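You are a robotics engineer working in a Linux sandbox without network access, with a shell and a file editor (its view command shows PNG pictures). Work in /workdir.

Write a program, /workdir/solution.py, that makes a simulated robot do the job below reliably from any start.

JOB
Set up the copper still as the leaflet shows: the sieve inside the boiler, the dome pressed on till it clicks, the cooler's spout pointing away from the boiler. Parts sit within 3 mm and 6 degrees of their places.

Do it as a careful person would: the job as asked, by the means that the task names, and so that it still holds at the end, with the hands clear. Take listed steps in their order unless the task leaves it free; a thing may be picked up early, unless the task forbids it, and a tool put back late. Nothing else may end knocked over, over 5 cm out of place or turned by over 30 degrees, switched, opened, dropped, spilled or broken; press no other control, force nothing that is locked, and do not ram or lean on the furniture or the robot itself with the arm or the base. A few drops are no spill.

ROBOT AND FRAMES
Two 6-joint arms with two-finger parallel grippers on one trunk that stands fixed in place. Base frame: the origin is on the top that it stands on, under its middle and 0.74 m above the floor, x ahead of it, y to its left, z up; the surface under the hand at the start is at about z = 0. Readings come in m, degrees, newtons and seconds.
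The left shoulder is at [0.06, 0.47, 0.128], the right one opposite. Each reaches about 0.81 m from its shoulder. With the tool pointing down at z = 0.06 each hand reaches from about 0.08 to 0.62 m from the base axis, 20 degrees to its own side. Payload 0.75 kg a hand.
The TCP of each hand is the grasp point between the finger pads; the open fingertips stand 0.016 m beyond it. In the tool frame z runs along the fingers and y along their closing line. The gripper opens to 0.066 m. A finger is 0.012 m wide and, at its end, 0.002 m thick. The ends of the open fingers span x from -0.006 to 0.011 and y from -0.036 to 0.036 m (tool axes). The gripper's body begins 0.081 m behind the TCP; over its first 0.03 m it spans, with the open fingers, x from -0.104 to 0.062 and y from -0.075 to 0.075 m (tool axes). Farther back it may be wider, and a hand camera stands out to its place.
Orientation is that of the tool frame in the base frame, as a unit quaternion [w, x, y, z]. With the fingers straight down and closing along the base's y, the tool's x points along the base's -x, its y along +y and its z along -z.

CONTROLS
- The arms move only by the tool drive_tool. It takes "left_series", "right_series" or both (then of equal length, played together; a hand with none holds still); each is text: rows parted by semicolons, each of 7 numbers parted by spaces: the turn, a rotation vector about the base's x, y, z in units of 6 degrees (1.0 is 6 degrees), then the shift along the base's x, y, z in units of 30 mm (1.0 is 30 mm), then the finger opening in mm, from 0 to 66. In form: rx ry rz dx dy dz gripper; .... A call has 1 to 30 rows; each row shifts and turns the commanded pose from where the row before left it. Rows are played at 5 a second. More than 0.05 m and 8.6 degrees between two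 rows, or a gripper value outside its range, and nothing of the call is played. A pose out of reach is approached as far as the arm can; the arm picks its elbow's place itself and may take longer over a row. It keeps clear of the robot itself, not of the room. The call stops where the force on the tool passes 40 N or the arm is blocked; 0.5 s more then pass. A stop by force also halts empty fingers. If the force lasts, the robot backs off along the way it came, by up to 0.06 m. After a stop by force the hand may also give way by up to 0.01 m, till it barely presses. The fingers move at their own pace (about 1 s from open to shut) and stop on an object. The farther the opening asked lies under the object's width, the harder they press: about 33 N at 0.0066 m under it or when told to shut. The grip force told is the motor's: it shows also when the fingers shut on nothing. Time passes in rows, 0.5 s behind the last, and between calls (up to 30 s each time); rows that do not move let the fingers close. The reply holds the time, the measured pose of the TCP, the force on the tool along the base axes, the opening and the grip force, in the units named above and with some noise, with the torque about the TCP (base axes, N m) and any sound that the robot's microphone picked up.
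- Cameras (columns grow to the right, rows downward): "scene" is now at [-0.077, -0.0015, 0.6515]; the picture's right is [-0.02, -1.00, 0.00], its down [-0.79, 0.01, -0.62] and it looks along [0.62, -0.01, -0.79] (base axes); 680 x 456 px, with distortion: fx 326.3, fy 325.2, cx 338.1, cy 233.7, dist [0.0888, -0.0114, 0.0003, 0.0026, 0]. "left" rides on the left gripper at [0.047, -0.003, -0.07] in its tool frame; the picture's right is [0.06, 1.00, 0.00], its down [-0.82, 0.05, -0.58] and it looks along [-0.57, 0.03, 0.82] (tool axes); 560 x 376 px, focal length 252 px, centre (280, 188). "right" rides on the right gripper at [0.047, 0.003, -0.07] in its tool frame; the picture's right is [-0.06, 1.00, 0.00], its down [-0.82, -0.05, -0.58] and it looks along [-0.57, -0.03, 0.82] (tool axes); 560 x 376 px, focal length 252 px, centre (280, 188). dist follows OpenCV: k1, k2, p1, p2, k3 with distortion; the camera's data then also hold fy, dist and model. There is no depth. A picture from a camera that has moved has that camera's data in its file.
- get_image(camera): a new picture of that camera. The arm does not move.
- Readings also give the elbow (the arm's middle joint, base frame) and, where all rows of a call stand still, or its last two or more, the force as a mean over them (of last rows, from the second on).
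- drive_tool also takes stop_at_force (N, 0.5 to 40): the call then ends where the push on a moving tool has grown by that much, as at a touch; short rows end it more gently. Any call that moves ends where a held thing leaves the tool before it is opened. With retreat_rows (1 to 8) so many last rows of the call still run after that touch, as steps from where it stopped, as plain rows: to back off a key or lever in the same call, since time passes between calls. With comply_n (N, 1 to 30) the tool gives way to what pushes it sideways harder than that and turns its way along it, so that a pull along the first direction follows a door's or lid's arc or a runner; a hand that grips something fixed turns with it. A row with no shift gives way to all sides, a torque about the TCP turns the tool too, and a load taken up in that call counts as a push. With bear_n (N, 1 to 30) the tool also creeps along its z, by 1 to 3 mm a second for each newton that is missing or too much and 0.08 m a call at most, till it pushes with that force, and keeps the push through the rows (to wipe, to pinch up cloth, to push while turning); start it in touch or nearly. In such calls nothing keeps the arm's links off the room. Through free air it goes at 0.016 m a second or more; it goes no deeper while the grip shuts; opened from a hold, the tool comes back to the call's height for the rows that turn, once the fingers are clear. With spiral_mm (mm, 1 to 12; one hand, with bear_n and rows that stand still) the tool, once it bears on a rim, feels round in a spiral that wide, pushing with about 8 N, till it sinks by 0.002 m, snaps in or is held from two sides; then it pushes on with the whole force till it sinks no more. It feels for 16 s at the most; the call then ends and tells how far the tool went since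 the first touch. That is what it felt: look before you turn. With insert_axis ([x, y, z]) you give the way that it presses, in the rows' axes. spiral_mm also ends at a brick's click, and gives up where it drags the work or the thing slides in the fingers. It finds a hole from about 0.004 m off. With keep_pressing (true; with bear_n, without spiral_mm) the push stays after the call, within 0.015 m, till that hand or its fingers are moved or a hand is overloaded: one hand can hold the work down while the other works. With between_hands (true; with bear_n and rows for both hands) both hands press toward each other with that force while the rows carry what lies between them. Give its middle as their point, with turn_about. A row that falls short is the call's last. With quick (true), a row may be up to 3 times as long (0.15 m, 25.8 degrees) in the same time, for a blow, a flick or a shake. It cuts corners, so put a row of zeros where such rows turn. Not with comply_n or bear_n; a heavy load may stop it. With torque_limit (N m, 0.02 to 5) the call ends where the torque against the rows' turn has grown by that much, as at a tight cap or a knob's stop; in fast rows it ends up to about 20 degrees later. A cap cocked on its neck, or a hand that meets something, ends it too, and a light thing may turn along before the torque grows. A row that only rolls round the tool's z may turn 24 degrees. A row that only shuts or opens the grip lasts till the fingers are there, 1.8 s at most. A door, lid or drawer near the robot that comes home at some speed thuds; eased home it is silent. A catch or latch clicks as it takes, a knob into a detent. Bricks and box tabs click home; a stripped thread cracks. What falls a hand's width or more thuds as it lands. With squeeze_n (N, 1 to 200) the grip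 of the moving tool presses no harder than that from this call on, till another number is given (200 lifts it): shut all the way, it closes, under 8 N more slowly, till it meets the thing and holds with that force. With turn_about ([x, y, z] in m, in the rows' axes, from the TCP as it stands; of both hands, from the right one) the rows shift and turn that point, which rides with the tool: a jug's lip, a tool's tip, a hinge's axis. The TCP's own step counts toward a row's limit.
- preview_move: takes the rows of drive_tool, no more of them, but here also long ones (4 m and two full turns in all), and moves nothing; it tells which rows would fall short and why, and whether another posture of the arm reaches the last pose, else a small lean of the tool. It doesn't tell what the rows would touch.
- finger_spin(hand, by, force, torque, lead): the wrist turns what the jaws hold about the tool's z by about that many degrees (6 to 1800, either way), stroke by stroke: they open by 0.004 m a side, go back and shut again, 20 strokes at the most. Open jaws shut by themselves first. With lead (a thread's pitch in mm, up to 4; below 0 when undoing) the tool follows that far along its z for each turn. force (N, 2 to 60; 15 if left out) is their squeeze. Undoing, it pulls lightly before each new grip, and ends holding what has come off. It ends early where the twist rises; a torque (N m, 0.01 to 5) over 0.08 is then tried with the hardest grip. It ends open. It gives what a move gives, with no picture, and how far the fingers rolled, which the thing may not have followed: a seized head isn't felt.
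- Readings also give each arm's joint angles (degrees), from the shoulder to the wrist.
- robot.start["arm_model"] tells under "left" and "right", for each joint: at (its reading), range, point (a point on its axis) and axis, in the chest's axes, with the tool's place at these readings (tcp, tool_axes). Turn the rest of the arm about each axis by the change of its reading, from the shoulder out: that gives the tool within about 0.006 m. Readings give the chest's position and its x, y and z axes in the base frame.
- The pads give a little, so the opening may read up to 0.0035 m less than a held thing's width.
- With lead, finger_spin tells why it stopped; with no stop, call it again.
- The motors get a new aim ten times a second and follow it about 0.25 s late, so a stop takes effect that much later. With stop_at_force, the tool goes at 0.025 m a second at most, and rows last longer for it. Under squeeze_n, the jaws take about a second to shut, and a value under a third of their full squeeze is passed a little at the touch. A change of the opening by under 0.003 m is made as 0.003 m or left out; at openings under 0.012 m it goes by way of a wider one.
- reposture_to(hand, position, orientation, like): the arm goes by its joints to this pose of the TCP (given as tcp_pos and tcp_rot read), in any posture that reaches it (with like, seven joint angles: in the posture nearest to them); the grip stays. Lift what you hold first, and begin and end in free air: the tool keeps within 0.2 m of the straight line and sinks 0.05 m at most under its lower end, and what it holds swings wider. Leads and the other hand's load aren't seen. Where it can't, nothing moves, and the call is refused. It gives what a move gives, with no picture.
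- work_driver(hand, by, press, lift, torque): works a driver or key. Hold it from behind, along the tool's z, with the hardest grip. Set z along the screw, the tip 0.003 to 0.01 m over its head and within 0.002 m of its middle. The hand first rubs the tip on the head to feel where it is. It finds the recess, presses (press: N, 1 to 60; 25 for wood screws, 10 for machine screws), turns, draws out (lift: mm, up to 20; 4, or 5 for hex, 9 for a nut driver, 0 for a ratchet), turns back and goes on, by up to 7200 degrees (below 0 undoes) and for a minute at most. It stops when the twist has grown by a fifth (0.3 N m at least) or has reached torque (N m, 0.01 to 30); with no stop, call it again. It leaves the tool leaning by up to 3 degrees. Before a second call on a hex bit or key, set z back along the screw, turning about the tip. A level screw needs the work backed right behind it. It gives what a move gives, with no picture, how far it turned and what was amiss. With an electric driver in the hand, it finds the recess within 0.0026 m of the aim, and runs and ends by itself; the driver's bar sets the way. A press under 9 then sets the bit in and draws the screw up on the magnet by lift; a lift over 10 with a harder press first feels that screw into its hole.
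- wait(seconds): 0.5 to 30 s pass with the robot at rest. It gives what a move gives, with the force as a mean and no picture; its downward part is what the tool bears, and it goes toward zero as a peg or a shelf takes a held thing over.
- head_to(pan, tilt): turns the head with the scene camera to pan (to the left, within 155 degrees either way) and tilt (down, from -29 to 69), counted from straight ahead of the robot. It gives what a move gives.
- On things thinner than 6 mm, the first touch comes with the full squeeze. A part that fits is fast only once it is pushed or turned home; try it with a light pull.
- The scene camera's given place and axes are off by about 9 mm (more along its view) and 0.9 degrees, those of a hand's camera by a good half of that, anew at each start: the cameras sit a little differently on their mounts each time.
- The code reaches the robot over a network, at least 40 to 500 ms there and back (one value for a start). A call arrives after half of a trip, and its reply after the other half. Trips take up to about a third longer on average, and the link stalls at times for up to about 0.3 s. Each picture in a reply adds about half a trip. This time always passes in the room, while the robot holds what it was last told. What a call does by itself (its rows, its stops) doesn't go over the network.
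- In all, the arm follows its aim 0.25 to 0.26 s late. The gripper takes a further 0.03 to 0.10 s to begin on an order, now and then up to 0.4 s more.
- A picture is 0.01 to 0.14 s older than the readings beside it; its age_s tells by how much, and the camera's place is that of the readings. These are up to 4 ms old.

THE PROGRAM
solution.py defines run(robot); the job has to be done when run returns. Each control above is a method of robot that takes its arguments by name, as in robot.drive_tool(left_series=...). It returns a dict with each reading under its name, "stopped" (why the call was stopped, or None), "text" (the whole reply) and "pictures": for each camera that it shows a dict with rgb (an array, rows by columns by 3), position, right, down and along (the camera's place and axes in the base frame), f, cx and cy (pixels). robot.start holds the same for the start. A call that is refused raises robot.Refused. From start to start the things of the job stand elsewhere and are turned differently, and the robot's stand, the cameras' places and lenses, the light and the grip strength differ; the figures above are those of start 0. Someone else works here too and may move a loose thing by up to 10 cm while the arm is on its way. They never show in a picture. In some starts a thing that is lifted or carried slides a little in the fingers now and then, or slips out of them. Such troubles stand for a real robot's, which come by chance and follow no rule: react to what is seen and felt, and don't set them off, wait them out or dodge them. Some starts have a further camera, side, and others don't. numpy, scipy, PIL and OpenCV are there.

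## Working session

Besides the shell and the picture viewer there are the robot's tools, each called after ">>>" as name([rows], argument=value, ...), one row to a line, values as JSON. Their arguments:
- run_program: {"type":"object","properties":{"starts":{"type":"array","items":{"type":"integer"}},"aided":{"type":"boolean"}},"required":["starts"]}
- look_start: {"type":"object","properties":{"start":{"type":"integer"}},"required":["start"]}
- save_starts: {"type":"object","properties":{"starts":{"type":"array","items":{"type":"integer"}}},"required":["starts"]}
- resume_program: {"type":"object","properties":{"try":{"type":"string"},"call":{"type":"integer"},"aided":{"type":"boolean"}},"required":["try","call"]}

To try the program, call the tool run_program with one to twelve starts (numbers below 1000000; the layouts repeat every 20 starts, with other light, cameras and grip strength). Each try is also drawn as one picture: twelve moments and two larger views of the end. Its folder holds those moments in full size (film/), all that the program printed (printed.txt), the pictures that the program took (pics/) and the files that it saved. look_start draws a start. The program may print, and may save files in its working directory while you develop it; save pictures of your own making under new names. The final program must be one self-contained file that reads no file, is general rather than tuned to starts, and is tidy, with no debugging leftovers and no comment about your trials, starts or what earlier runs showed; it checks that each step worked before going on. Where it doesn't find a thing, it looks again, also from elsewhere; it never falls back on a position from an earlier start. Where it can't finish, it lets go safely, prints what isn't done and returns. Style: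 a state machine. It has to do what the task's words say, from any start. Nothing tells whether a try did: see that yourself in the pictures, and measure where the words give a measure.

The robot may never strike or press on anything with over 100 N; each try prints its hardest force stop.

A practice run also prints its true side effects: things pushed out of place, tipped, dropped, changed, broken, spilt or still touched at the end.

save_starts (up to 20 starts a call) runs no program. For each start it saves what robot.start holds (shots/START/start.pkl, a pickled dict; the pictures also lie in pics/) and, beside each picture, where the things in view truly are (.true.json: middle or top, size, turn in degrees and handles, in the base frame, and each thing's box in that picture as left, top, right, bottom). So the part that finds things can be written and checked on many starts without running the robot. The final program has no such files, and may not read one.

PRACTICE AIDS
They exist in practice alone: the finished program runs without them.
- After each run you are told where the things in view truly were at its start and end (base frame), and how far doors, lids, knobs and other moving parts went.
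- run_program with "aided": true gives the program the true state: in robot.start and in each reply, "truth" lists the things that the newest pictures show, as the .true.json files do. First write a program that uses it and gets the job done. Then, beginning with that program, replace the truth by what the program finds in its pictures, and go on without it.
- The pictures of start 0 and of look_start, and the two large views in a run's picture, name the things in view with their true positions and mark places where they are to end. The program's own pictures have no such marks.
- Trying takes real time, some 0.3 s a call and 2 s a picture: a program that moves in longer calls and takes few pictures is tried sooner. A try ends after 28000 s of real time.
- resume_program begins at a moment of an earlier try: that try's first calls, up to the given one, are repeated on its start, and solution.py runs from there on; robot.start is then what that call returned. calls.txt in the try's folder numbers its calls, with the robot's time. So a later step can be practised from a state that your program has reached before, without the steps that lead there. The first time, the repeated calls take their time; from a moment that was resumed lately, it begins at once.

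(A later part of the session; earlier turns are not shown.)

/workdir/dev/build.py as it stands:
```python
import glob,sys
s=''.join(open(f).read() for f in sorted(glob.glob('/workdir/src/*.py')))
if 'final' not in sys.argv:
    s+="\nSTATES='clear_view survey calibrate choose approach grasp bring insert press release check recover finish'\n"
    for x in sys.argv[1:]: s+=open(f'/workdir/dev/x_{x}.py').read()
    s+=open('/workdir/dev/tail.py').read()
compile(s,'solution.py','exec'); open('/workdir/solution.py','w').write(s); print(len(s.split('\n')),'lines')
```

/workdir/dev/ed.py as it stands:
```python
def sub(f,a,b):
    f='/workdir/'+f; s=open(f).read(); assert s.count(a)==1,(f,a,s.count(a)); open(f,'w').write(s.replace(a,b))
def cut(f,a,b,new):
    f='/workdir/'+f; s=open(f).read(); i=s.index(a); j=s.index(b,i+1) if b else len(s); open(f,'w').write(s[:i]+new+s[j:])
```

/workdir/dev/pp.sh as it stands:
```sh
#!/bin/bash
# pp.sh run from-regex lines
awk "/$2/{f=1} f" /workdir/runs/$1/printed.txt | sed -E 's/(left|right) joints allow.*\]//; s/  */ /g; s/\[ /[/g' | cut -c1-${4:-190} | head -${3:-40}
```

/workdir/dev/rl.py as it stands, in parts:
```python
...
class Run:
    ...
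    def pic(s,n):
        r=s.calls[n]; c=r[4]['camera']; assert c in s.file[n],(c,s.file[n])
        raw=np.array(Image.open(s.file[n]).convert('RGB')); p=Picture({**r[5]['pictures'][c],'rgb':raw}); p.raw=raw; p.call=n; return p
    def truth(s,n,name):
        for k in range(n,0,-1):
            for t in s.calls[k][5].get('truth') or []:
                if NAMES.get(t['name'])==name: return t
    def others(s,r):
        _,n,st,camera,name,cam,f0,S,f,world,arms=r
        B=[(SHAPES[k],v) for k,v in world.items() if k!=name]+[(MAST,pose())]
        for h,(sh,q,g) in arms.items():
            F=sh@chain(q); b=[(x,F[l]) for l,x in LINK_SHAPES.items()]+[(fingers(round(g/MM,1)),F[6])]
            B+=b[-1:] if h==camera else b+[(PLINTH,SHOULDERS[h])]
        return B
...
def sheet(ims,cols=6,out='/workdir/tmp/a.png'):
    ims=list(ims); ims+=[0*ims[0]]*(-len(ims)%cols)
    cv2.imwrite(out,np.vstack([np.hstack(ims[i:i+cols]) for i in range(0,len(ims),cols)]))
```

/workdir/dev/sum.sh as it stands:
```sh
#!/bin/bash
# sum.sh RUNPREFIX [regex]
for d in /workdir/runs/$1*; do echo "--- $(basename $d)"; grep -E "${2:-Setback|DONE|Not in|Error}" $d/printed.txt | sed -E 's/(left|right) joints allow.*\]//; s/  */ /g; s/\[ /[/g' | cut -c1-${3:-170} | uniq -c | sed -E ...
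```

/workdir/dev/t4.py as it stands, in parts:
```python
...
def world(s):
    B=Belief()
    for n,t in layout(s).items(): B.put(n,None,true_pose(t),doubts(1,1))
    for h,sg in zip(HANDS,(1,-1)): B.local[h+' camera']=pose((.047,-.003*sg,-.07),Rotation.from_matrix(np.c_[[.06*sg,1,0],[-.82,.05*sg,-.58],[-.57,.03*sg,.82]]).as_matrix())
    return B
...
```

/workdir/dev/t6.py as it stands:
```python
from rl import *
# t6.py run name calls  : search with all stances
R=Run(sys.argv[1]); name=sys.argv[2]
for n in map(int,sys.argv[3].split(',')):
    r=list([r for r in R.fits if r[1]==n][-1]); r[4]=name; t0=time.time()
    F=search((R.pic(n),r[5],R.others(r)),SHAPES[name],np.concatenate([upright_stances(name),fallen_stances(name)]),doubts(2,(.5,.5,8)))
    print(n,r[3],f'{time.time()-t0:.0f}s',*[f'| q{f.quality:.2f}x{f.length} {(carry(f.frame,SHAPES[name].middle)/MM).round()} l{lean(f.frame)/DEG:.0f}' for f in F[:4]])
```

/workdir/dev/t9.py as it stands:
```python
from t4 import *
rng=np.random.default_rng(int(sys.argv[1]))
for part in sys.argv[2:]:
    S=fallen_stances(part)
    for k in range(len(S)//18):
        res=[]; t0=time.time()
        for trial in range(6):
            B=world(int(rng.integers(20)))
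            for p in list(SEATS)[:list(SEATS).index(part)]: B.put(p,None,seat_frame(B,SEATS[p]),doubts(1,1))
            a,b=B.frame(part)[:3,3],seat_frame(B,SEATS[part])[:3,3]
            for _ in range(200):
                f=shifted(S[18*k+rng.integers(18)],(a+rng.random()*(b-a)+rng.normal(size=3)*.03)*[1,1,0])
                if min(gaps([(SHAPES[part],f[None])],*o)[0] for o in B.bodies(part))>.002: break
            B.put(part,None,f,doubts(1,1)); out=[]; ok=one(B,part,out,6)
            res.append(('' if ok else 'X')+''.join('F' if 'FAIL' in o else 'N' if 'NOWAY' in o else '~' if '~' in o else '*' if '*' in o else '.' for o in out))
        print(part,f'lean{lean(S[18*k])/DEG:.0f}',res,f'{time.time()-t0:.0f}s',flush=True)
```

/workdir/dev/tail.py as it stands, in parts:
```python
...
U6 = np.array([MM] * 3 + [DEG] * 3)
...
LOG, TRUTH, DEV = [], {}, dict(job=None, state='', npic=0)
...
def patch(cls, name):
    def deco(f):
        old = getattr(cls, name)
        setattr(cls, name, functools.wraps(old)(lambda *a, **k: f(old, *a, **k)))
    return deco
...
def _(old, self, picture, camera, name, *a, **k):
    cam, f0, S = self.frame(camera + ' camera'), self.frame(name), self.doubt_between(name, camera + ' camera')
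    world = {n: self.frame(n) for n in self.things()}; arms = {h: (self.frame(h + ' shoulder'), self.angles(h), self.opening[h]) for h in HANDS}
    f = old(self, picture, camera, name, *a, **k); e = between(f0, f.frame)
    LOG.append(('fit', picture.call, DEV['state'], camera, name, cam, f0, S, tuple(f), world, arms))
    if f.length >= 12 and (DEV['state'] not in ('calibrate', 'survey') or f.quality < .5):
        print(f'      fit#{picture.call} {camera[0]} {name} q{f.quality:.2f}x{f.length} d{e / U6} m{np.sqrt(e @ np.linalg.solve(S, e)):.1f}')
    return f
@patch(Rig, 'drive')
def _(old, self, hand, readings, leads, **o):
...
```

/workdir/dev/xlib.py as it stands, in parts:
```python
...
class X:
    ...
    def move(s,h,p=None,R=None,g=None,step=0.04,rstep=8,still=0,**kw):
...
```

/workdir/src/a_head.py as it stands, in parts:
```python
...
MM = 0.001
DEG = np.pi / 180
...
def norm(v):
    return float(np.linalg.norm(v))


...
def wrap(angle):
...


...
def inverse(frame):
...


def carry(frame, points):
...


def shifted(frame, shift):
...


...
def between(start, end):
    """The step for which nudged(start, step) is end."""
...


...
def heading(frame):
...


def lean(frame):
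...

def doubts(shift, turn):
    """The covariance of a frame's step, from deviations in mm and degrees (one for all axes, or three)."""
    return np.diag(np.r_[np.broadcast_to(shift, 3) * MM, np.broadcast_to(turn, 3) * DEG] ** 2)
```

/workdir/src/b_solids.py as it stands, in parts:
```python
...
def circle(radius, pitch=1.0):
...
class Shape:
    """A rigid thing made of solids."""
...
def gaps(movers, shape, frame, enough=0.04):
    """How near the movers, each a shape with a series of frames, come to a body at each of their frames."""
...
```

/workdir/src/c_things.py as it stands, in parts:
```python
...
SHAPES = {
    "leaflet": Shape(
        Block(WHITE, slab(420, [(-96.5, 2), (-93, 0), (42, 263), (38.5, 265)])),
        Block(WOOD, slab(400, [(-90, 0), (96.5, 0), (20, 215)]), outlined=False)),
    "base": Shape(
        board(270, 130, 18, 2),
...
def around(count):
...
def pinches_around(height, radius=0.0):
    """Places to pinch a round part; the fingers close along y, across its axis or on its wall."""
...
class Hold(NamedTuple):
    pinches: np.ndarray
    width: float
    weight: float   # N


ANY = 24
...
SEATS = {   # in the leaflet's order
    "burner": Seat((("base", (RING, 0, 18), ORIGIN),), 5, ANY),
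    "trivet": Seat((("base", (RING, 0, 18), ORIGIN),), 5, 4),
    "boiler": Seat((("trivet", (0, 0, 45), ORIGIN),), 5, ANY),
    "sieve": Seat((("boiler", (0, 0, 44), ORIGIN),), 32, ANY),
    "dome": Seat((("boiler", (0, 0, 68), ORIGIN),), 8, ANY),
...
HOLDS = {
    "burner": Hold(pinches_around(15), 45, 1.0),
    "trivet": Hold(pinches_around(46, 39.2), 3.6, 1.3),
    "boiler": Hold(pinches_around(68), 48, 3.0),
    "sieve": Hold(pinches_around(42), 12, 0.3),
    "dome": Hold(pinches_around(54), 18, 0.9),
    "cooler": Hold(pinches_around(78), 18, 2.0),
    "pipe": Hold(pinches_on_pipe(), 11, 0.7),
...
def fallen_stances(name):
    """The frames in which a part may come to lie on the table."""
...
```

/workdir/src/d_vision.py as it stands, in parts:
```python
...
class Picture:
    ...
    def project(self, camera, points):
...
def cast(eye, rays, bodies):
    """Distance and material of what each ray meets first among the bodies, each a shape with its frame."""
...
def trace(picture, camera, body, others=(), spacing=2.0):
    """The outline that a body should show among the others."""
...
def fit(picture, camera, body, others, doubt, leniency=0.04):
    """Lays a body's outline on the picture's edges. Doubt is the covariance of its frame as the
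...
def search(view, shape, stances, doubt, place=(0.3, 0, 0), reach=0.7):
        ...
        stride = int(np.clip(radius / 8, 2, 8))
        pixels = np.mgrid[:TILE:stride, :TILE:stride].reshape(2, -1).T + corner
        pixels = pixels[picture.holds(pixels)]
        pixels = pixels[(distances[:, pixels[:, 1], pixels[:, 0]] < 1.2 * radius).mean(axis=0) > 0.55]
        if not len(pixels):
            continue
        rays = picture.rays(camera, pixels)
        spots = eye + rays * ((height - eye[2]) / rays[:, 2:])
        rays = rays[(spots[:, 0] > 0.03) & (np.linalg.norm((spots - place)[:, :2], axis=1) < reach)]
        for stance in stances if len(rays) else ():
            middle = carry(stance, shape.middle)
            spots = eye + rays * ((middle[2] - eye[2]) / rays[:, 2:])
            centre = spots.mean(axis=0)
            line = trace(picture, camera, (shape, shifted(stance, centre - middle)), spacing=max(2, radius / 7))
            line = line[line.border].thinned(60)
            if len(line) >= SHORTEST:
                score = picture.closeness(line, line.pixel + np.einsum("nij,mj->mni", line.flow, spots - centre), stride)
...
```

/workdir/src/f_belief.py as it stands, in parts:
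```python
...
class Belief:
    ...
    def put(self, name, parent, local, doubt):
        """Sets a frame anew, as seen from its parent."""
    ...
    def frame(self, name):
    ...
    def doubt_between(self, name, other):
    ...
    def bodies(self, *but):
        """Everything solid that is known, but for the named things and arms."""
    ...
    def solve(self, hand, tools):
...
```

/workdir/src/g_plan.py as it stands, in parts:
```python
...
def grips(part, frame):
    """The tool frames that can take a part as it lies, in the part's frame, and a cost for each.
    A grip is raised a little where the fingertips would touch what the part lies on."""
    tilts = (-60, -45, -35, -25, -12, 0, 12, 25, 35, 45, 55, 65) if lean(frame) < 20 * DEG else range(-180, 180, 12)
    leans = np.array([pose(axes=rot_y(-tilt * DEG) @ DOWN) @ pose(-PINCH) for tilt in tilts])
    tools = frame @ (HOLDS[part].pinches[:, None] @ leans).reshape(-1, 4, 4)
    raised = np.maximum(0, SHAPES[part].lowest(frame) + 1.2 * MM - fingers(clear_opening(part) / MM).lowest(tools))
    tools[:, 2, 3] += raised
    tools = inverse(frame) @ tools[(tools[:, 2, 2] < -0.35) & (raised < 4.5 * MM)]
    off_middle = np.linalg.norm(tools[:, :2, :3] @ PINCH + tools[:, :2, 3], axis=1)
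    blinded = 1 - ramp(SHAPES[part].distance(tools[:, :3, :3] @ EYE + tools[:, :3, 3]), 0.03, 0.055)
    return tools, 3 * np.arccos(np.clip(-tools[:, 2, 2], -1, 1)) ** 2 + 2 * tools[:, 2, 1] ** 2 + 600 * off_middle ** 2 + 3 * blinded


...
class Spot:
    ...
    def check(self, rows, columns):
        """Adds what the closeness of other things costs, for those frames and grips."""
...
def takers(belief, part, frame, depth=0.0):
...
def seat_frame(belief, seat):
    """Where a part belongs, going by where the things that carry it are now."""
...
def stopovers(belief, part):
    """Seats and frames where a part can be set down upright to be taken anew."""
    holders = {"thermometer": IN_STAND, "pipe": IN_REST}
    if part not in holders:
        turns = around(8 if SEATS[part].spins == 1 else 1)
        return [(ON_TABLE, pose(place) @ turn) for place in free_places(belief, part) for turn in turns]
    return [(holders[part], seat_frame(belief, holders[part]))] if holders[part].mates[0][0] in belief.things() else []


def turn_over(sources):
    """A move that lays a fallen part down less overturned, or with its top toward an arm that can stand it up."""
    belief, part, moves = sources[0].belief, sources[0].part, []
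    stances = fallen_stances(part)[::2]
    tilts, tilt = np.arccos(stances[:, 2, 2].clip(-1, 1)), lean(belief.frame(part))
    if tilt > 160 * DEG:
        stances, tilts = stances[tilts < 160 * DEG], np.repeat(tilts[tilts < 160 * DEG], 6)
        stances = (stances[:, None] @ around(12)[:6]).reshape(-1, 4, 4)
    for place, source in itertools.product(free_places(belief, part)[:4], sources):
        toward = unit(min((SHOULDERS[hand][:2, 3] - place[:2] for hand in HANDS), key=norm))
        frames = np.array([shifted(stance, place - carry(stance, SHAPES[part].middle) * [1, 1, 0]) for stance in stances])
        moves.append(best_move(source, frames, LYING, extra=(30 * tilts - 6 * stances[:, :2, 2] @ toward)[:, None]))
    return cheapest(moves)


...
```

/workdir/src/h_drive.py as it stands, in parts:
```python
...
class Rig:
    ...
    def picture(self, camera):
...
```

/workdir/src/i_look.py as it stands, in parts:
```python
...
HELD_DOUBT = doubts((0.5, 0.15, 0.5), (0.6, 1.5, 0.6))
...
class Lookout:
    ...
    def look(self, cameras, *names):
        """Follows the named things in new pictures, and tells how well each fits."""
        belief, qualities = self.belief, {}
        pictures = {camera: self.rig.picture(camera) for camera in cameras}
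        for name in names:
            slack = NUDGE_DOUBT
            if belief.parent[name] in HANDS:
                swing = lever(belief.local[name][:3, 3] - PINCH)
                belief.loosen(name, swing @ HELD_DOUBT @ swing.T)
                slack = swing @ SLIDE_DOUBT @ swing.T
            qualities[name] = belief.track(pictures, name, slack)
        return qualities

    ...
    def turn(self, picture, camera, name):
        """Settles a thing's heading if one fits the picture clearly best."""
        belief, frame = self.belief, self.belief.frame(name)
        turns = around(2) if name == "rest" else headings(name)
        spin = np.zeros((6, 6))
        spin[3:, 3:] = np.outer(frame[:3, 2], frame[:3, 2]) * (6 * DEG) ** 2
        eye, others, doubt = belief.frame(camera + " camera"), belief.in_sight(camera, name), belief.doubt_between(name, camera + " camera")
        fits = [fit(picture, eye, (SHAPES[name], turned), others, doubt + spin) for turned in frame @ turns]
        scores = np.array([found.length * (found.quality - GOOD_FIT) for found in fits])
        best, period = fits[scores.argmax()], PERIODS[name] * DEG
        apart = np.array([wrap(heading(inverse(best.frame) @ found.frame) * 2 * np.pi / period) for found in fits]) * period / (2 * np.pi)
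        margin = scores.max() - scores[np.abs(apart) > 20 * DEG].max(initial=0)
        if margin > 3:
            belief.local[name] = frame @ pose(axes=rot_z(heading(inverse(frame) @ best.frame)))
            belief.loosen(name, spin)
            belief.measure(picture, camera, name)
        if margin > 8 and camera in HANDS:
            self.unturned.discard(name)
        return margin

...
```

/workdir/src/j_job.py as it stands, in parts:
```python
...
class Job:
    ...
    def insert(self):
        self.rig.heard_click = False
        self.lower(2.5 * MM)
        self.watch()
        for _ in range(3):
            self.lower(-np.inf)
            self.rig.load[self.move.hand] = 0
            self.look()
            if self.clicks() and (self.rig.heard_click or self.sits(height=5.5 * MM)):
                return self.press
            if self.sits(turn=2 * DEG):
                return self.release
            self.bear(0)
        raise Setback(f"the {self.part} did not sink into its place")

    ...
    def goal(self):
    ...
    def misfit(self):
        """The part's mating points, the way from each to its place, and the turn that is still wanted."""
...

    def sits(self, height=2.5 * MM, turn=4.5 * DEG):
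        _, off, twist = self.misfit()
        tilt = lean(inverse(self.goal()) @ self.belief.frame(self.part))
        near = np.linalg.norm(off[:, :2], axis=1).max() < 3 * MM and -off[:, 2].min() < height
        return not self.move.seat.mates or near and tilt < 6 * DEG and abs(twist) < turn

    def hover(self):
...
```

```bash
cd /workdir/dev && export OMP_NUM_THREADS=1 OPENBLAS_NUM_THREADS=1; python - <<'EOF'
from ed import *
sub('src/g_plan.py','range(-180, 180, 12)','range(-180, 180, 6)')
sub('src/d_vision.py','''        rays = rays[(spots[:, 0] > 0.03) & (np''','''        unhidden = cast(eye, rays, others)[0] > np.linalg.norm(spots - eye, axis=1) - 2 * shape.radius
        rays = rays[unhidden & (spots[:, 0] > 0.03) & (np''')
EOF
cat > t10.py <<'EOF'
from t4 import *
B=world(1); part='thermometer'
for p in list(SEATS)[:-1]: B.put(p,None,seat_frame(B,SEATS[p]),doubts(1,1))
S=fallen_stances(part)
for k in (36,0,4,9):
    f=shifted(S[k],(.255,-.223,0)); B.put(part,None,f,doubts(1,1))
    s=takers(B,part,f)[1]; n=s.costs.shape[1]; T=s.choice[0]
    tilt=np.round(np.arccos(-T[:,2,2].clip(-1,1))/DEG*np.sign(-T[:,2,0]+1e-6)); c0=s.costs[0].copy()
    s.check(np.zeros(n,int),np.arange(n))
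    print(f'lean{lean(f)/DEG:.0f}',n,[(int(t),round(c0[tilt==t].min(),1),round(s.costs[0][tilt==t].min(),1)) for t in np.unique(tilt)].__repr__().replace('np.float64',''))
EOF
python t10.py
```

```text
lean180 24 [(180, (0.0), (2.3))]
lean90 138 [(-156, (0.3), (inf)), (-150, (0.1), (inf)), (-144, (0.1), (inf)), (-138, (0.1), (inf)), (-132, (0.1), (inf)), (-126, (0.1), (0.3)), (-120, (0.0), (0.3)), (-114, (0.0), (0.3)), (-108, (0.0), (0.2)), (-102, (0.0), (0.2)), (-96, (0.0), (0.1)), (-90, (0.0), (0.1)), (-84, (0.0), (0.1)), (-78, (0.1), (0.2)), (-72, (0.2), (0.4)), (-66, (0.2), (0.6)), (-60, (0.3), (0.8)), (-54, (0.4), (1.0)), (-48, (0.6), (1.3)), (-42, (0.7), (1.5)), (-36, (0.8), (1.6)), (-30, (0.9), (1.9)), (-24, (1.5), (inf)), (24, (1.6), (inf)), (30, (0.7), (inf)), (36, (0.6), (inf)), (42, (0.6), (inf)), (48, (0.5), (1.1)), (54, (0.4), (0.9)), (60, (0.3), (0.7)), (66, (0.2), (0.5)), (72, (0.2), (0.4)), (78, (0.1), (0.3)), (84, (0.1), (0.2)), (90, (0.1), (0.2)), (96, (0.1), (0.3)), (102, (0.1), (0.3)), (108, (0.2), (0.4)), (114, (0.2), (0.5)), (120, (0.2), (0.6)), (126, (0.2), (0.6)), (132, (0.2), (0.7)), (138, (0.2), (0.8)), (144, (0.4), (0.9)), (150, (0.7), (2.1)), (156, (1.0), (inf))]
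lean90 138 [(-156, (inf), (inf)), (-150, (1.9), (inf)), (-144, (0.3), (inf)), (-138, (0.0), (inf)), (-132, (0.0), (0.4)), (-126, (0.0), (0.3)), (-120, (0.0), (0.2)), (-114, (0.0), (0.2)), (-108, (0.0), (0.2)), (-102, (0.0), (0.1)), (-96, (0.0), (0.1)), (-90, (0.0), (0.1)), (-84, (0.0), (0.1)), (-78, (0.0), (0.2)), (-72, (0.2), (0.4)), (-66, (0.3), (1.0)), (-60, (0.6), (1.8)), (-54, (1.1), (2.8)), (-48, (1.8), (3.9)), (-42, (2.5), (4.9)), (-36, (3.2), (5.9)), (-30, (3.9), (6.8)), (-24, (4.7), (inf)), (24, (4.4), (inf)), (30, (3.9), (inf)), (36, (3.2), (inf)), (42, (2.5), (inf)), (48, (1.8), (3.9)), (54, (1.2), (2.8)), (60, (0.7), (1.9)), (66, (0.4), (1.1)), (72, (0.3), (0.6)), (78, (0.2), (0.3)), (84, (0.2), (0.3)), (90, (0.2), (0.3)), (96, (0.2), (0.4)), (102, (0.2), (0.8)), (108, (0.2), (1.3)), (114, (0.2), (1.7)), (120, (0.2), (2.2)), (126, (0.2), (2.5)), (132, (0.2), (2.6)), (138, (0.9), (3.0)), (144, (2.8), (3.1)), (150, (4.9), (5.5)), (156, (inf), (inf))]
lean90 138 [(-156, (1.0), (inf)), (-150, (0.9), (inf)), (-144, (0.8), (inf)), (-138, (0.7), (inf)), (-132, (0.6), (1.1)), (-126, (0.4), (0.8)), (-120, (0.3), (0.6)), (-114, (0.3), (0.5)), (-108, (0.2), (0.4)), (-102, (0.2), (0.3)), (-96, (0.1), (0.3)), (-90, (0.1), (0.3)), (-84, (0.1), (0.3)), (-78, (0.2), (0.4)), (-72, (0.2), (0.4)), (-66, (0.2), (0.5)), (-60, (0.2), (0.7)), (-54, (0.2), (0.9)), (-48, (0.2), (1.3)), (-42, (0.5), (1.8)), (-36, (0.5), (inf)), (-30, (1.9), (inf)), (-24, (inf), (inf)), (24, (2.5), (inf)), (30, (0.5), (inf)), (36, (0.2), (inf)), (42, (0.1), (inf)), (48, (0.1), (inf)), (54, (0.0), (2.5)), (60, (0.0), (0.7)), (66, (0.0), (0.5)), (72, (0.0), (0.3)), (78, (0.0), (0.2)), (84, (0.0), (0.1)), (90, (0.0), (0.1)), (96, (0.0), (0.2)), (102, (0.0), (0.2)), (108, (0.1), (0.4)), (114, (0.3), (0.5)),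 (120, (0.4), (0.8)), (126, (0.5), (1.0)), (132, (0.6), (1.3)), (138, (0.8), (1.5)), (144, (0.9), (1.7)), (150, (1.1), (2.0)), (156, (1.2), (inf))]
```

```bash
cd /workdir/dev && export OMP_NUM_THREADS=1 OPENBLAS_NUM_THREADS=1; python - <<'EOF'
from ed import *
sub('src/g_plan.py','(raised < 4.5 * MM)','(raised < 7 * MM)')
sub('dev/t9.py',"if min(gaps([(SHAPES[part],f[None])],*o)[0] for o in B.bodies(part))>.002: break","g=min(gaps([(SHAPES[part],f[None])],*o)[0] for o in B.bodies(part))\n                if g>.002: break")
sub('dev/t9.py',"'' if ok else 'X'","'' if ok else f'X{g/MM:.0f}'")
EOF
(timeout 500 python t9.py 0 thermometer thermometer  > ../tmp/o1.txt 2>&1 &) ; timeout 500 python t9.py 1 thermometer thermometer > ../tmp/o2.txt 2>&1; sleep 10; cat ../tmp/o1.txt ../tmp/o2.txt
```

```text
thermometer lean90 ['.', '.', 'X25F', '.', '.', '.'] 3s
thermometer lean54 ['.', '.', '.', '.', '.', '.'] 2s
thermometer lean180 ['~.', '~.', 'X30F', 'X33F', '~.', '~.'] 38s
thermometer lean90 ['.', '.', '.', '.', '.', '.'] 3s
thermometer lean54 ['.', '.', '.', '.', '.', '.'] 1s
thermometer lean180 ['~.', '~.', '~.', '~.', '~.', '~.'] 38s
thermometer lean90 ['.', 'X8F', '.', '.', '.', '.'] 2s
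thermometer lean54 ['.', '.', '.', '.', '.', '.'] 3s
thermometer lean180 ['~.', '~.', '~.', 'X11F', '~.', '~.'] 36s
thermometer lean90 ['.', '*.', '*.', '.', '.', '.'] 2s
thermometer lean54 ['.', '.', '.', '.', '.', '.'] 3s
thermometer lean180 ['~.', '~.', '~.', 'X5F', '~.', 'X3F'] 37s
```

```bash
cd /workdir/dev && export OMP_NUM_THREADS=1 OPENBLAS_NUM_THREADS=1; python - <<'EOF'
from ed import *
cut('src/g_plan.py','    stances = fallen_stances(part)[::2]','    for place, source','''    spins = around(12)[:6 if lean(belief.frame(part)) > 160 * DEG else 1]
    stances = (fallen_stances(part)[::2, None] @ spins).reshape(-1, 4, 4)
    tilts = np.array([lean(stance) for stance in stances])
''')
sub('dev/tail.py',"    if f.length >= 12 and (DEV['state'] not in ('calibrate', 'survey') or f.quality < .5):","    self.said = getattr(self, 'said', '') + (f'{camera[0]}#{picture.call} q{f.quality:.2f}x{f.length} m{np.sqrt(e @ np.linalg.solve(S, e)):.1f} ' if f.length >= 12 else ''); self.used = getattr(self, 'used', [])[-3:] + [len(LOG) - 1]\n    if f.length >= 12 and DEV['state'] in ('calibrate', 'survey') and f.quality < .5:")
sub('dev/tail.py',"@patch(Rig, 'drive')","""@patch(Belief, 'track')
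def _(old, self, pictures, name, slack):
    self.said = ''; n0 = len(LOG); f0 = self.frame(name); q = old(self, pictures, name, slack); used = self.used[-len(pictures):]
    LOG[n0:] = [LOG[k] for k in used]
    if self.said: print(f"      fit {name} {self.said}{'SLIP' if used[0] > n0 else ''} d{between(f0, self.frame(name)) / U6}")
    self.said = ''; return q
@patch(Rig, 'drive')""")
EOF
python t9.py 2 thermometer; python t4.py 3 4; python build.py
```

```text
thermometer lean90 ['.', '.', '.', '.', '.', '.'] 2s
thermometer lean54 ['*.', '.', '.', '.', '.', '.'] 3s
thermometer lean180 ['~.', '~.', '~.', '~~.', '~~.', '~.'] 82s
3 2s burn:L0/1.4[11] triv:L0/0.9[12] boil:L12/0.3[12] siev:L0/1.3[12] dome:L25/0.6[12] cool:R-25/0.9[12] pipe:R29/1.9[11] ther:L12/0.2[22]
4 1s burn:L0/1.4[11] triv:L0/0.9[12] boil:L0/0.0[12] siev:L-12/1.8[12] dome:L12/0.1[12] cool:R55/3.8[12] pipe:L-37/2.5[12] ther:R-45/4.6[11]
2139 lines
```

>>> run_program(starts=[11,12,14,15,16,18], aided=true)

```text
start 11: the program ran to its end; ended at 859 s after 472 calls; force stops 0; side effects: none; picture: runs/015_start11/film.png
truly, at the start (base frame, m): still base middle [0.366, 0.132, 0.035], turned 171.0 degrees; spirit burner middle [0.367, 0.285, 0.018], turned 101.0 degrees; iron trivet middle [0.469, 0.387, 0.025], turned 47.0 degrees; copper boiler middle [0.605, 0.344, 0.038], turned 0.0 degrees; herb sieve middle [0.221, 0.316, 0.024], turned 106.0 degrees; copper cooler middle [0.224, -0.177, 0.042], turned -170.0 degrees; swan neck pipe middle [0.433, -0.176, 0.065], turned -113.0 degrees; still thermometer middle [0.345, -0.017, 0.014], turned -137.0 degrees; copper dome middle [0.217, -0.267, 0.03], turned 160.0 degrees; small wooden stand middle [0.319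, -0.161, 0.014], turned -90.0 degrees; pipe rest middle [0.433, -0.176, 0.037], turned -113.0 degrees; leaflet middle [0.653, -0.062, 0.133], turned -86.0 degrees
truly, at the end (base frame, m): still base middle [0.366, 0.132, 0.035], turned 171.0 degrees; spirit burner middle [0.435, 0.121, 0.036], turned 122.0 degrees; iron trivet middle [0.436, 0.12, 0.043], turned -9.0 degrees; copper boiler middle [0.436, 0.121, 0.101], turned -25.0 degrees; copper cooler middle [0.268, 0.146, 0.104], turned 171.0 degrees; swan neck pipe middle [0.36, 0.133, 0.183], turned 171.0 degrees; still thermometer middle [0.437, 0.121, 0.233], turned -114.0 degrees; copper dome middle [0.436, 0.121, 0.161], turned 41.0 degrees

start 12: the program ran to its end; ended at 1036 s after 460 calls; force stops 0; side effects: none; picture: runs/015_start12/film.png
truly, at the start (base frame, m): still base middle [0.21, 0.068, 0.035], turned 176.0 degrees; spirit burner middle [0.27, 0.252, 0.018], turned 128.0 degrees; iron trivet middle [0.492, 0.317, 0.025], turned -67.0 degrees; copper boiler middle [0.434, 0.156, 0.038], turned -92.0 degrees; herb sieve middle [0.221, -0.068, 0.024], turned 180.0 degrees; copper cooler middle [0.276, -0.592, 0.042], turned -86.0 degrees; swan neck pipe middle [0.453, -0.379, 0.065], turned -109.0 degrees; still thermometer middle [0.264, -0.319, 0.014], turned 175.0 degrees; copper dome middle [0.359, -0.086, 0.03], turned 52.0 degrees; small wooden stand middle [0.319, -0.361, 0.014], turned -90.0 degrees; pipe rest middle [0.453, -0.379, 0.037], turned -109.0 degrees; leaflet middle [0.644, -0.281, 0.133], turned -86.0 degrees
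truly, at the end (base frame, m): still base middle [0.21, 0.068, 0.035], turned 176.0 degrees; iron trivet middle [0.279, 0.062, 0.043], turned -94.0 degrees; copper boiler middle [0.28, 0.062, 0.101], turned -108.0 degrees; copper cooler middle [0.111, 0.075, 0.104], turned 175.0 degrees; swan neck pipe middle [0.202, 0.068, 0.183], turned 176.0 degrees; still thermometer middle [0.279, 0.062, 0.233], turned -34.0 degrees; copper dome middle [0.28, 0.062, 0.161], turned 46.0 degrees; small wooden stand middle [0.319, -0.361, 0.014], turned -90.0 degrees; pipe rest middle [0.453, -0.379, 0.037], turned -109.0 degrees

start 14: the program ran to its end; ended at 957 s after 455 calls; force stops 0; side effects: none; picture: runs/015_start14/film.png
truly, at the start (base frame, m): still base middle [0.24, -0.084, 0.035], turned 170.0 degrees; spirit burner middle [0.442, -0.002, 0.018], turned -17.0 degrees; iron trivet middle [0.51, 0.251, 0.025], turned 10.0 degrees; copper boiler middle [0.456, 0.104, 0.038], turned -98.0 degrees; herb sieve middle [0.213, 0.313, 0.024], turned -152.0 degrees; copper cooler middle [0.183, -0.321, 0.042], turned 91.0 degrees; swan neck pipe middle [0.393, -0.33, 0.065], turned -77.0 degrees; still thermometer middle [0.454, -0.179, 0.014], turned -42.0 degrees; copper dome middle [0.199, -0.232, 0.03], turned 89.0 degrees; small wooden stand middle [0.269, -0.311, 0.014], turned -90.0 degrees; pipe rest middle [0.393, -0.33, 0.037], turned -77.0 degrees; leaflet middle [0.629, -0.191, 0.133], turned -91.0 degrees
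truly, at the end (base frame, m): still base middle [0.24, -0.084, 0.035], turned 170.0 degrees; iron trivet middle [0.309, -0.096, 0.043], turned -10.0 degrees; copper boiler middle [0.308, -0.097, 0.101], turned -119.0 degrees; copper cooler middle [0.141, -0.067, 0.104], turned 173.0 degrees; swan neck pipe middle [0.232, -0.083, 0.183], turned 169.0 degrees; still thermometer middle [0.308, -0.097, 0.233], turned -9.0 degrees; copper dome middle [0.308, -0.097, 0.161], turned 84.0 degrees; small wooden stand middle [0.269, -0.311, 0.014], turned -90.0 degrees; pipe rest middle [0.393, -0.33, 0.037], turned -77.0 degrees

start 15: the program ran to its end; ended at 817 s after 470 calls; force stops 0; side effects: none; picture: runs/015_start15/film.png
truly, at the start (base frame, m): still base middle [0.367, 0.025, 0.035], turned -90.0 degrees; spirit burner middle [0.288, 0.307, 0.018], turned 67.0 degrees; iron trivet middle [0.473, 0.321, 0.025], turned 71.0 degrees; copper boiler middle [0.206, 0.142, 0.038], turned 110.0 degrees; herb sieve middle [0.529, 0.125, 0.024], turned 52.0 degrees; copper cooler middle [0.133, -0.292, 0.042], turned 142.0 degrees; swan neck pipe middle [0.413, -0.261, 0.065], turned -87.0 degrees; still thermometer middle [0.294, -0.191, 0.014], turned -113.0 degrees; copper dome middle [0.198, 0.022, 0.03], turned 9.0 degrees; small wooden stand middle [0.319, -0.261, 0.014], turned -90.0 degrees; pipe rest middle [0.413, -0.261, 0.037], turned -87.0 degrees; leaflet middle [0.615, -0.337, 0.133], turned -97.0 degrees
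truly, at the end (base frame, m): still base middle [0.367, 0.025, 0.035], turned -90.0 degrees; spirit burner middle [0.367, 0.094, 0.036], turned 54.0 degrees; iron trivet middle [0.367, 0.094, 0.043], turned 0.0 degrees; copper boiler middle [0.367, 0.094, 0.101], turned 138.0 degrees; copper cooler middle [0.368, -0.074, 0.104], turned -90.0 degrees; swan neck pipe middle [0.368, 0.017, 0.183], turned -90.0 degrees; still thermometer middle [0.368, 0.094, 0.233], turned -94.0 degrees; copper dome middle [0.367, 0.094, 0.161], turned 27.0 degrees; small wooden stand middle [0.319, -0.261, 0.014], turned -90.0 degrees; pipe rest middle [0.413, -0.261, 0.037], turned -87.0 degrees; leaflet middle [0.615, -0.337, 0.133], turned -97.0 degrees

start 16: the program ran to its end; ended at 1099 s after 544 calls; force stops 0; side effects: none; picture: runs/015_start16/film.png
truly, at the start (base frame, m): still base middle [0.268, 0.14, 0.035], turned 81.0 degrees; spirit burner middle [0.503, 0.069, 0.018], turned 137.0 degrees; iron trivet middle [0.368, 0.414, 0.025], turned 55.0 degrees; copper boiler middle [0.498, 0.249, 0.038], turned -170.0 degrees; herb sieve middle [0.075, 0.294, 0.024], turned 115.0 degrees; copper cooler middle [0.282, -0.432, 0.042], turned 19.0 degrees; swan neck pipe middle [0.397, -0.219, 0.065], turned -70.0 degrees; still thermometer middle [0.21, -0.239, 0.014], turned -115.0 degrees; copper dome middle [0.117, -0.124, 0.03], turned 61.0 degrees; pipe rest middle [0.397, -0.219, 0.037], turned -70.0 degrees; small wooden stand middle [0.269, -0.261, 0.014], turned -90.0 degrees; leaflet middle [0.577, -0.236, 0.133], turned -89.0 degrees
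truly, at the end (base frame, m): still base middle [0.268, 0.14, 0.035], turned 81.0 degrees; iron trivet middle [0.257, 0.071, 0.043], turned -9.0 degrees; copper boiler middle [0.257, 0.07, 0.101], turned 152.0 degrees; copper cooler middle [0.284, 0.238, 0.104], turned 80.0 degrees; swan neck pipe middle [0.269, 0.147, 0.183], turned 81.0 degrees; still thermometer middle [0.257, 0.07, 0.233], turned 131.0 degrees; copper dome middle [0.257, 0.07, 0.161], turned 82.0 degrees; small wooden stand middle [0.269, -0.261, 0.014], turned -90.0 degrees; pipe rest middle [0.397, -0.219, 0.037], turned -70.0 degrees; leaflet middle [0.577, -0.236, 0.133], turned -89.0 degrees

start 18: the program ran to its end; ended at 854 s after 506 calls; force stops 0; side effects: none; picture: runs/015_start18/film.png
truly, at the start (base frame, m): still base middle [0.305, 0.168, 0.035], turned -82.0 degrees; spirit burner middle [0.433, 0.017, 0.018], turned 3.0 degrees; iron trivet middle [0.394, 0.547, 0.025], turned -132.0 degrees; copper boiler middle [0.528, 0.269, 0.038], turned 102.0 degrees; herb sieve middle [0.335, 0.424, 0.024], turned 59.0 degrees; copper cooler middle [0.328, -0.247, 0.042], turned -7.0 degrees; swan neck pipe middle [0.43, -0.131, 0.065], turned -93.0 degrees; still thermometer middle [0.503, -0.1, 0.014], turned -174.0 degrees; copper dome middle [0.332, -0.076, 0.03], turned -82.0 degrees; small wooden stand middle [0.319, -0.161, 0.014], turned -90.0 degrees; pipe rest middle [0.43, -0.131, 0.037], turned -93.0 degrees
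truly, at the end (base frame, m): still base middle [0.305, 0.168, 0.035], turned -82.0 degrees; spirit burner middle [0.295, 0.237, 0.036], turned -4.0 degrees; iron trivet middle [0.295, 0.236, 0.043], turned -171.0 degrees; copper boiler middle [0.295, 0.236, 0.101], turned 24.0 degrees; copper cooler middle [0.318, 0.068, 0.104], turned -88.0 degrees; swan neck pipe middle [0.306, 0.159, 0.183], turned -82.0 degrees; still thermometer middle [0.296, 0.235, 0.233], turned -119.0 degrees; copper dome middle [0.295, 0.236, 0.161], turned -73.0 degrees; small wooden stand middle [0.321, -0.16, 0.014], turned -90.0 degrees
```

```bash
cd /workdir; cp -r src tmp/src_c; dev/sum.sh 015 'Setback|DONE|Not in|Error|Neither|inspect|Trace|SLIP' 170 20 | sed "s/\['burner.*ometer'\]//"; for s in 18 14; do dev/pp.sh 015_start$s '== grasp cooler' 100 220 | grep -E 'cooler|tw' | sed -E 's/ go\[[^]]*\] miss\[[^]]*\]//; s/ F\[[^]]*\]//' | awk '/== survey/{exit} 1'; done
```

```text
--- 015_start11
fit cooler l#321 q0.87x405 m1.6 r#322 q0.75x157 m6.6 SLIP d[-0.74 1.07 -0.21 0.73 0.46 -7.36]
DONE  {} cpu47
--- 015_start12
fit dome r#282 q0.86x167 m1.9 l#281 q0.87x259 m3.4 SLIP d[-0.29 0.12 -7.42 0.23 0.37 -1.14]
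DONE  {} cpu46
--- 015_start14
DONE  {} cpu50
--- 015_start15
DONE  {} cpu47
--- 015_start16
Setback: the right arm was stopped: stopped in row 10 (right hand): the held thing left the tool; the commanded pose is now the measured one
inspect#333 cooler [302. -446. 43.] lean1 low0.7 ([0.291, -0.433, 0.042], [0.0, 0.084], 0) 7.4s
fit cooler l#370 q0.85x215 m1.5 r#369 q0.83x465 m7.3 SLIP d[-0.05 0.07 -0.54 -0.11 0.13 6.51]
fit cooler l#376 q0.86x251 m1.0 r#375 q0.81x429 m4.6 SLIP d[-0.16 -0.02 0.28 0.13 0.22 -0.16]
DONE  {'cooler': 3} cpu63
--- 015_start18
fit boiler l#377 q0.81x16 m0.6 r#378 q0.89x98 m1.7 SLIP d[1.06 0.78 0. 0. 0.01 0.96]
DONE  {'thermometer': 2} cpu54
== grasp cooler #311 cpu43 
 fit cooler r#314 q0.85x390 m0.9 d[-1.07 0.79 0.18 0.65 1.22 0.02]
 est cooler [313.91 -242.92 34.76] lean1.3 in base [409.05 -53.5 35.87 -0.42 1.54 74.43] truth ([0.328, -0.249, 0.077], [0.035, 0.119], 0, -14.0)
== bring cooler #314 cpu43 
 fit cooler r#319 q0.84x389 m0.5 l#320 q0.79x140 m5.3 d[-0.33 -1.72 0.1 -0.63 0.13 0.47]
 fit cooler r#322 q0.82x397 m0.5 l#323 q0.79x176 m4.3 d[0.17 0.06 -0.38 -0.03 -0.06 -0.89]
== insert cooler #323 cpu44 
 #324 t558 r n5 gap16.5/33.4 off[1.13 0.38 -12.2 ] tw-0.1 lean0.4 
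 #325 t559 r n5 gap16.5/32.2 off[0.3 0.14 -10.21] tw0.5 lean0.2 
 fit cooler r#326 q0.80x399 m0.8 l#327 q0.78x183 m4.3 d[-0.08 -0.23 -0.11 -0.14 0.07 -0.57]
 #328 t561 r n5 gap16.5/33.3 off[0.08 -1.05 -9.61] tw0.1 lean0.6 
 #329 t563 r n5 gap16.5/33.0 off[0.19 -0.47 -8.5 ] tw0.1 lean0.6 
 #330 t565 r n5 gap16.5/33.6 off[0.47 0.95 -5.48] tw0.1 lean0.8 
 #331 t566 r n5 gap16.5/32.8 off[0.04 0.39 -4.3 ] tw-0.2 lean0.9 
 #332 t568 r n5 gap16.5/32.4 off[0.46 -0.83 -2.52] tw-0.0 lean0.7 
 #333 t569 r n5 gap16.5/33.1 off[0.24 -0.43 -1.72] tw-0.2 lean0.8 
 #334 t571 r n5 gap16.5/32.7 off[-0.04 -1.1 -0.54] tw-0.1 lean0.8 
 #335 t572 r n5 gap16.5/32.9 off[-0.25 -1.81 -0.65] tw0.1 lean0.7 
 #336 t574 r n5 gap16.5/33.1 off[-0.51 -2.13 -0.76] tw0.3 lean0.8 
 fit cooler r#337 q0.78x394 m0.5 l#338 q0.82x175 m3.2 d[-0.46 -0.97 0.16 -0.85 0.46 -1.05]
 est cooler [317.69 86.65 62.59] lean0.8 in base [83.83 0.23 63.02 -0.06 -0.82 -1.3 ] truth ([0.317, 0.071, 0.105], [0.062, 0.148], 1, -88.0)
== release cooler #338 cpu45 
== check cooler #342 cpu45 
 fit cooler r#343 q0.80x328 m0.7 l#344 q0.82x217 m2.9 d[-0.11 0.18 -0.07 0.97 0.08 -2.98]
 est cooler [317.06 85.85 62.2 ] lean0.1 in base [84.51 -0.52 62.63 -0.14 0.01 -4.35] truth ([0.317, 0.07, 0.104], [0.062, 0.146], 0, -88.0)
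== grasp cooler #323 cpu41 
 fit cooler r#326 q0.88x365 m0.4 d[0.1 -0.46 0.03 -0.15 -0.05 -0. ]
 est cooler [181.34 -333.27 34.87] lean0.4 in base [11.09 256.77 35.01 -0.37 -0.35 -78.15] truth ([0.183, -0.32, 0.077], [0.035, 0.12], 1, 92.0)
== bring cooler #326 cpu41 
 fit cooler r#329 q0.88x369 m0.6 l#330 q0.79x183 m2.8 d[0.04 -0.02 -0.73 -0.06 0.13 1.91]
 fit cooler r#332 q0.88x362 m0.5 l#333 q0.79x185 m3.0 d[0.13 0.51 -0.44 0.36 -0.01 1.37]
== insert cooler #333 cpu42 
 #334 t715 r n5 gap16.4/29.2 off[-0.04 0.91 -13.35] tw-0.5 lean0.3 
 #335 t717 r n5 gap16.4/29.0 off[-0.33 -0.52 -11.33] tw-0.1 lean0.1 
 fit cooler r#336 q0.87x370 m1.1 l#337 q0.80x188 m2.4 d[-0.36 0.09 -0.02 0.11 0.18 1.55]
 #338 t721 r n5 gap16.4/29.0 off[0.56 -0.18 -8.69] tw-0.7 lean0.2 
 #339 t723 r n5 gap16.4/29.1 off[0.49 -0.03 -7.59] tw-0.3 lean0.2 
 #340 t724 r n5 gap16.4/28.8 off[-0.3 0.01 -5.48] tw-0.1 lean0.4 
 #341 t726 r n5 gap16.4/29.2 off[-0.06 -0.55 -3.69] tw-0.3 lean0.4 
 #342 t728 r n5 gap16.4/29.3 off[0.18 0.32 -0.92] tw-0.1 lean0.3 
 #343 t730 r n5 gap16.4/28.9 off[-0.44 0.31 -0.4 ] tw0.1 lean0.4 
 #344 t732 r n5 gap16.4/29.0 off[-0.89 -0.35 -0.27] tw-0.0 lean0.5 
 fit cooler r#345 q0.88x369 m0.9 l#346 q0.72x179 m0.7 d[-0.24 -0.91 0.13 -0.7 0.13 0.5 ]
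 est cooler [154.46 -67.88 61.75] lean0.4 in base [84.21 0.27 62.48 0.2 0.06 0.51] truth ([0.143, -0.067, 0.104], [0.062, 0.146], 0, 173.0)
== release cooler #346 cpu43 
== check cooler #350 cpu43 
 fit cooler r#351 q0.89x376 m1.3 l#352 q0.84x198 m3.0 d[-0.07 -0.38 0.4 -0.52 0.2 1.7 ]
 est cooler [154.29 -68.83 62.11] lean0.9 in base [84.21 1.21 62.84 0.87 -0.07 2.11] truth ([0.142, -0.067, 0.104], [0.062, 0.146], 0, 173.0)
```

```bash
cd /workdir/dev && python - <<'EOF'
from ed import *
sub('src/a_head.py','''np.broadcast_to(turn, 3) * DEG] ** 2)
''','''np.broadcast_to(turn, 3) * DEG] ** 2)


def spin_doubt(frame, turn):
    """The covariance of a frame's step if it may have turned about its own z by so many degrees."""
    step = np.r_[0, 0, 0, frame[:3, 2] * turn * DEG]
    return np.outer(step, step)
''')
sub('src/i_look.py','''        spin = np.zeros((6, 6))
        spin[3:, 3:] = np.outer(frame[:3, 2], frame[:3, 2]) * (6 * DEG) ** 2
''','''        spin = spin_doubt(frame, 6)
''')
sub('src/i_look.py','''swing @ HELD_DOUBT @ swing.T)
''','''swing @ HELD_DOUBT @ swing.T + spin_doubt(belief.local[name], HOLDS[name].play))
''')
sub('src/c_things.py','''    weight: float   # N
''','''    weight: float   # N
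    play: float = 0     # degrees by which a part whose heading matters may roll between the fingers
''')
sub('src/c_things.py','Hold(pinches_around(78), 18, 2.0)','Hold(pinches_around(78), 18, 2.0, play=4)')
sub('src/j_job.py','''        _, off, twist = self.misfit()
        tilt = lean(inverse(self.goal()) @ self.belief.frame(self.part))
        near = np.linalg.norm(off[:, :2], axis=1).max() < 3 * MM and -off[:, 2].min() < height
        return not self.move.seat.mates or near and tilt < 6 * DEG and abs(twist) < turn
''','''        seat, (_, off, twist) = self.move.seat, self.misfit()
        near = np.linalg.norm(off[:, :2], axis=1).max() < 3 * MM and -off[:, 2].min() < height
        upright = lean(self.belief.frame(self.part)) < 6 * DEG
        unsure = np.sqrt(self.belief.doubt_between(self.part, "base")[5, 5])
        return not seat.mates or near and upright and (seat.spins == ANY or abs(twist) + unsure < turn)
''')
sub('src/j_job.py','self.sits(turn=2 * DEG)','self.sits(turn=3 * DEG)')
sub('src/j_job.py','turn=4.5 * DEG','turn=5 * DEG')
sub('dev/tail.py',"d{between(f0, self.frame(name)) / U6}\")","d{between(f0, self.frame(name)) / U6} sz{np.sqrt(self.doubt_between(name, 'base')[5, 5]) / DEG:.1f}\")")
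EOF
cd ..; dev/pp.sh 015_start12 '== insert dome' 100 220 | grep -E 'dome|tw' | sed -E 's/ go\[[^]]*\] miss\[[^]]*\]//' | awk '/== survey/{exit} 1'; cd dev;  export OMP_NUM_THREADS=1 OPENBLAS_NUM_THREADS=1; python - <<'EOF'
from rl import *
for run in glob.glob('/workdir/runs/015*'):
    R=Run(os.path.basename(run)); o=[]
    for r in R.fits:
        _,n,st,camera,name,cam,f0,S,f,world,arms=r
        if name=='cooler' and st in('bring','insert','check') and f[3]>20 and norm(world['pipe'][:3,3]-world['rest'][:3,3])<.02:
            D=S+spin_doubt(f0,4); t=fit(R.pic(n),cam,(SHAPES[name],f0),R.others(r),D,.4); sd=np.sqrt(np.linalg.inv(np.linalg.inv(D)+t.information)[5,5])/DEG
            if sd<3.5: o.append(f"{wrap(heading(t.frame)-R.truth(n,name)['yaw']*DEG)/DEG:.1f}±{sd:.1f}")
    print(run[-7:],*o)
EOF
```

```text
== insert dome #282 cpu37 
 fit dome l#283 q0.88x253 m0.7 r#284 q0.85x167 m1.9 d[0. 0.05 -0.17 0.14 -0.01 0.51]
 #285 t653 l n5 F[-1.0, -0.1, -0.1] gap16.2/33.3 off[1.62 -0.55 -5.64] tw-0.0 lean0.7 
 #286 t655 l n5 F[-0.8, -1.8, 0.0] gap16.2/32.8 off[0.98 -0.04 -3.86] tw-0.0 lean0.6 
 #287 t657 l n5 F[0.0, -0.9, 0.0] gap16.2/32.6 off[0.04 -0.35 -1.89] tw-0.0 lean0.5 
 #288 t659 l n5 F[-0.5, 0.5, 1.9] gap16.2/32.2 off[0.03 -0.39 -0.6 ] tw-0.0 lean0.5 
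 #289 t661 l n5 F[-0.6, 0.5, 6.0] gap16.2/33.0 off[-0.68 0.7 -0.44] tw-0.0 lean0.2 
 #290 t663 l n5 F[-1.4, 0.1, 6.0] gap16.2/33.2 off[-0.83 0.8 -0.54] tw-0.0 lean0.1 
 fit dome l#291 q0.89x255 m0.9 r#292 q0.88x134 m2.1 d[-0.25 0.34 0.32 0.29 0.24 0.35]
 est dome [282.97 63.07 132.26] lean0.5 in base [-71.23 1.56 132.34 -0.68 0.59 177.17] truth ([0.281, 0.061, 0.162], [0.132, 0.193], 1, 46.0)
== press dome #292 cpu38 
 #293 t666 l n4 F[-0.2, 1.1, 10.0] gap16.2/33.3 off[-0.11 -0.01 -0.65] tw-0.0 lean0.5 
 #294 t668 l n4 F[0.1, 0.0, 14.8] gap16.2/33.2 off[-0.27 0.04 -0.57] tw-0.0 lean0.4 
 #295 t670 l n4 F[0.1, -2.1, 16.6] gap16.2/32.5 off[-0.16 -0.16 -0.48] tw-0.0 lean0.3 
 #296 t672 l n4 F[0.2, -0.4, 17.8] gap16.2/33.2 off[0.02 -0.18 -0.47] tw-0.0 lean0.3 
 #297 t674 l n4 F[0.5, 0.2, 20.3] gap16.2/32.9 off[0.05 -0.58 -0.16] tw-0.0 lean0.3 
 #298 t676 l n4 F[1.1, -3.1, 22.1] gap16.2/33.2 off[0.28 -1. 1.66] tw-0.0 lean0.5 heard: snap
 est dome [282.26 64.48 129.75] lean0.5 in base [-70.43 0.2 129.83 -0.81 0.59 176.76] truth ([0.28, 0.062, 0.161], [0.131, 0.191], 0, 46.0)
== release dome #298 cpu38 
== check dome #302 cpu38 
 fit dome l#303 q0.87x175 m2.1 r#304 q0.86x165 m3.6 d[0.37 -0.66 1.31 -0.5 -0.48 -0.15]
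 est dome [282.33 63.51 130.92] lean0.1 in base [-70.56 1.18 131. -0.11 -0.16 176.68] truth ([0.28, 0.062, 0.161], [0.131, 0.191], 0, 46.0)
start12 8.0±3.2 1.6±0.3 1.2±0.2 2.0±0.2 1.0±0.3 -0.1±0.3 -0.6±0.2
start11 0.3±0.3 -1.9±0.4 0.1±0.3 -0.2±0.2 0.5±0.3 -0.1±0.2 -4.9±0.3 -0.6±0.3 0.6±0.2
start15 -0.6±0.3 2.3±0.9 -0.6±0.3 3.2±0.8 -0.3±0.3 4.2±0.8 -1.1±0.3 1.8±0.7 0.3±0.3 2.3±0.8
start14 -5.7±0.7 -3.2±0.7 2.5±0.5 -3.7±0.6 -1.3±0.6 0.0±0.4 0.3±0.6 -0.4±0.3 -1.2±0.6
start16 0.2±0.2 -1.0±0.7 0.1±0.2 -1.2±0.6 0.2±0.2 -0.9±0.5 -0.8±0.6 0.2±0.2 -0.5±0.6 -4.1±0.2 0.9±0.2 0.5±0.2 1.2±0.2 2.0±1.1 0.8±0.2 -1.3±0.6
start18 11.4±1.1 4.4±0.9 4.8±0.9 3.2±0.8 1.3±0.7
```

```bash
cd /workdir/dev;  export OMP_NUM_THREADS=1 OPENBLAS_NUM_THREADS=1; cat > t11.py <<'EOF'
from rl import *
ims=[]; SP=Shape(SHAPES['cooler'].solids[1])
for run in ('015_start18','015_start15','015_start14','015_start11'):
    R=Run(run); o=[]
    for r in R.fits:
        _,n,st,camera,name,cam,f0,S,f,world,arms=r
        if name=='cooler' and st in('bring','check') and f[3]>20 and norm(world['pipe'][:3,3]-world['rest'][:3,3])<.02:
            D=S+spin_doubt(f0,4); p=R.pic(n); t=fit(p,cam,(SHAPES[name],f0),R.others(r),D,.4); sd=np.sqrt(np.linalg.inv(np.linalg.inv(D)+t.information)[5,5])/DEG
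            if sd<3.5:
                m=carry(t.frame,SP.middle); c=p.project(cam,m); k=100/(.028*p.focal[0]/norm(m-cam[:3,3]))
                im=cv2.warpAffine(p.raw[:,:,::-1].copy(),np.array([[k,0,100-k*c[0]],[0,k,100-k*c[1]]]),(200,200),flags=cv2.INTER_CUBIC)
                for u in trace(p,cam,(SHAPES[name],t.frame),R.others(r)).pixel: cv2.circle(im,tuple(np.round((u-c)*k+100).astype(int)),1,(0,255,0),-1)
                cv2.putText(im,f"{run[-2:]}#{n} {wrap(heading(t.frame)-R.truth(n,name)['yaw']*DEG)/DEG:.1f} s{sd:.1f}",(2,12),0,.45,(255,0,0),1); ims.append(im)
sheet(ims[:18],6)
EOF
python t11.py
```

```text
(no output)
```

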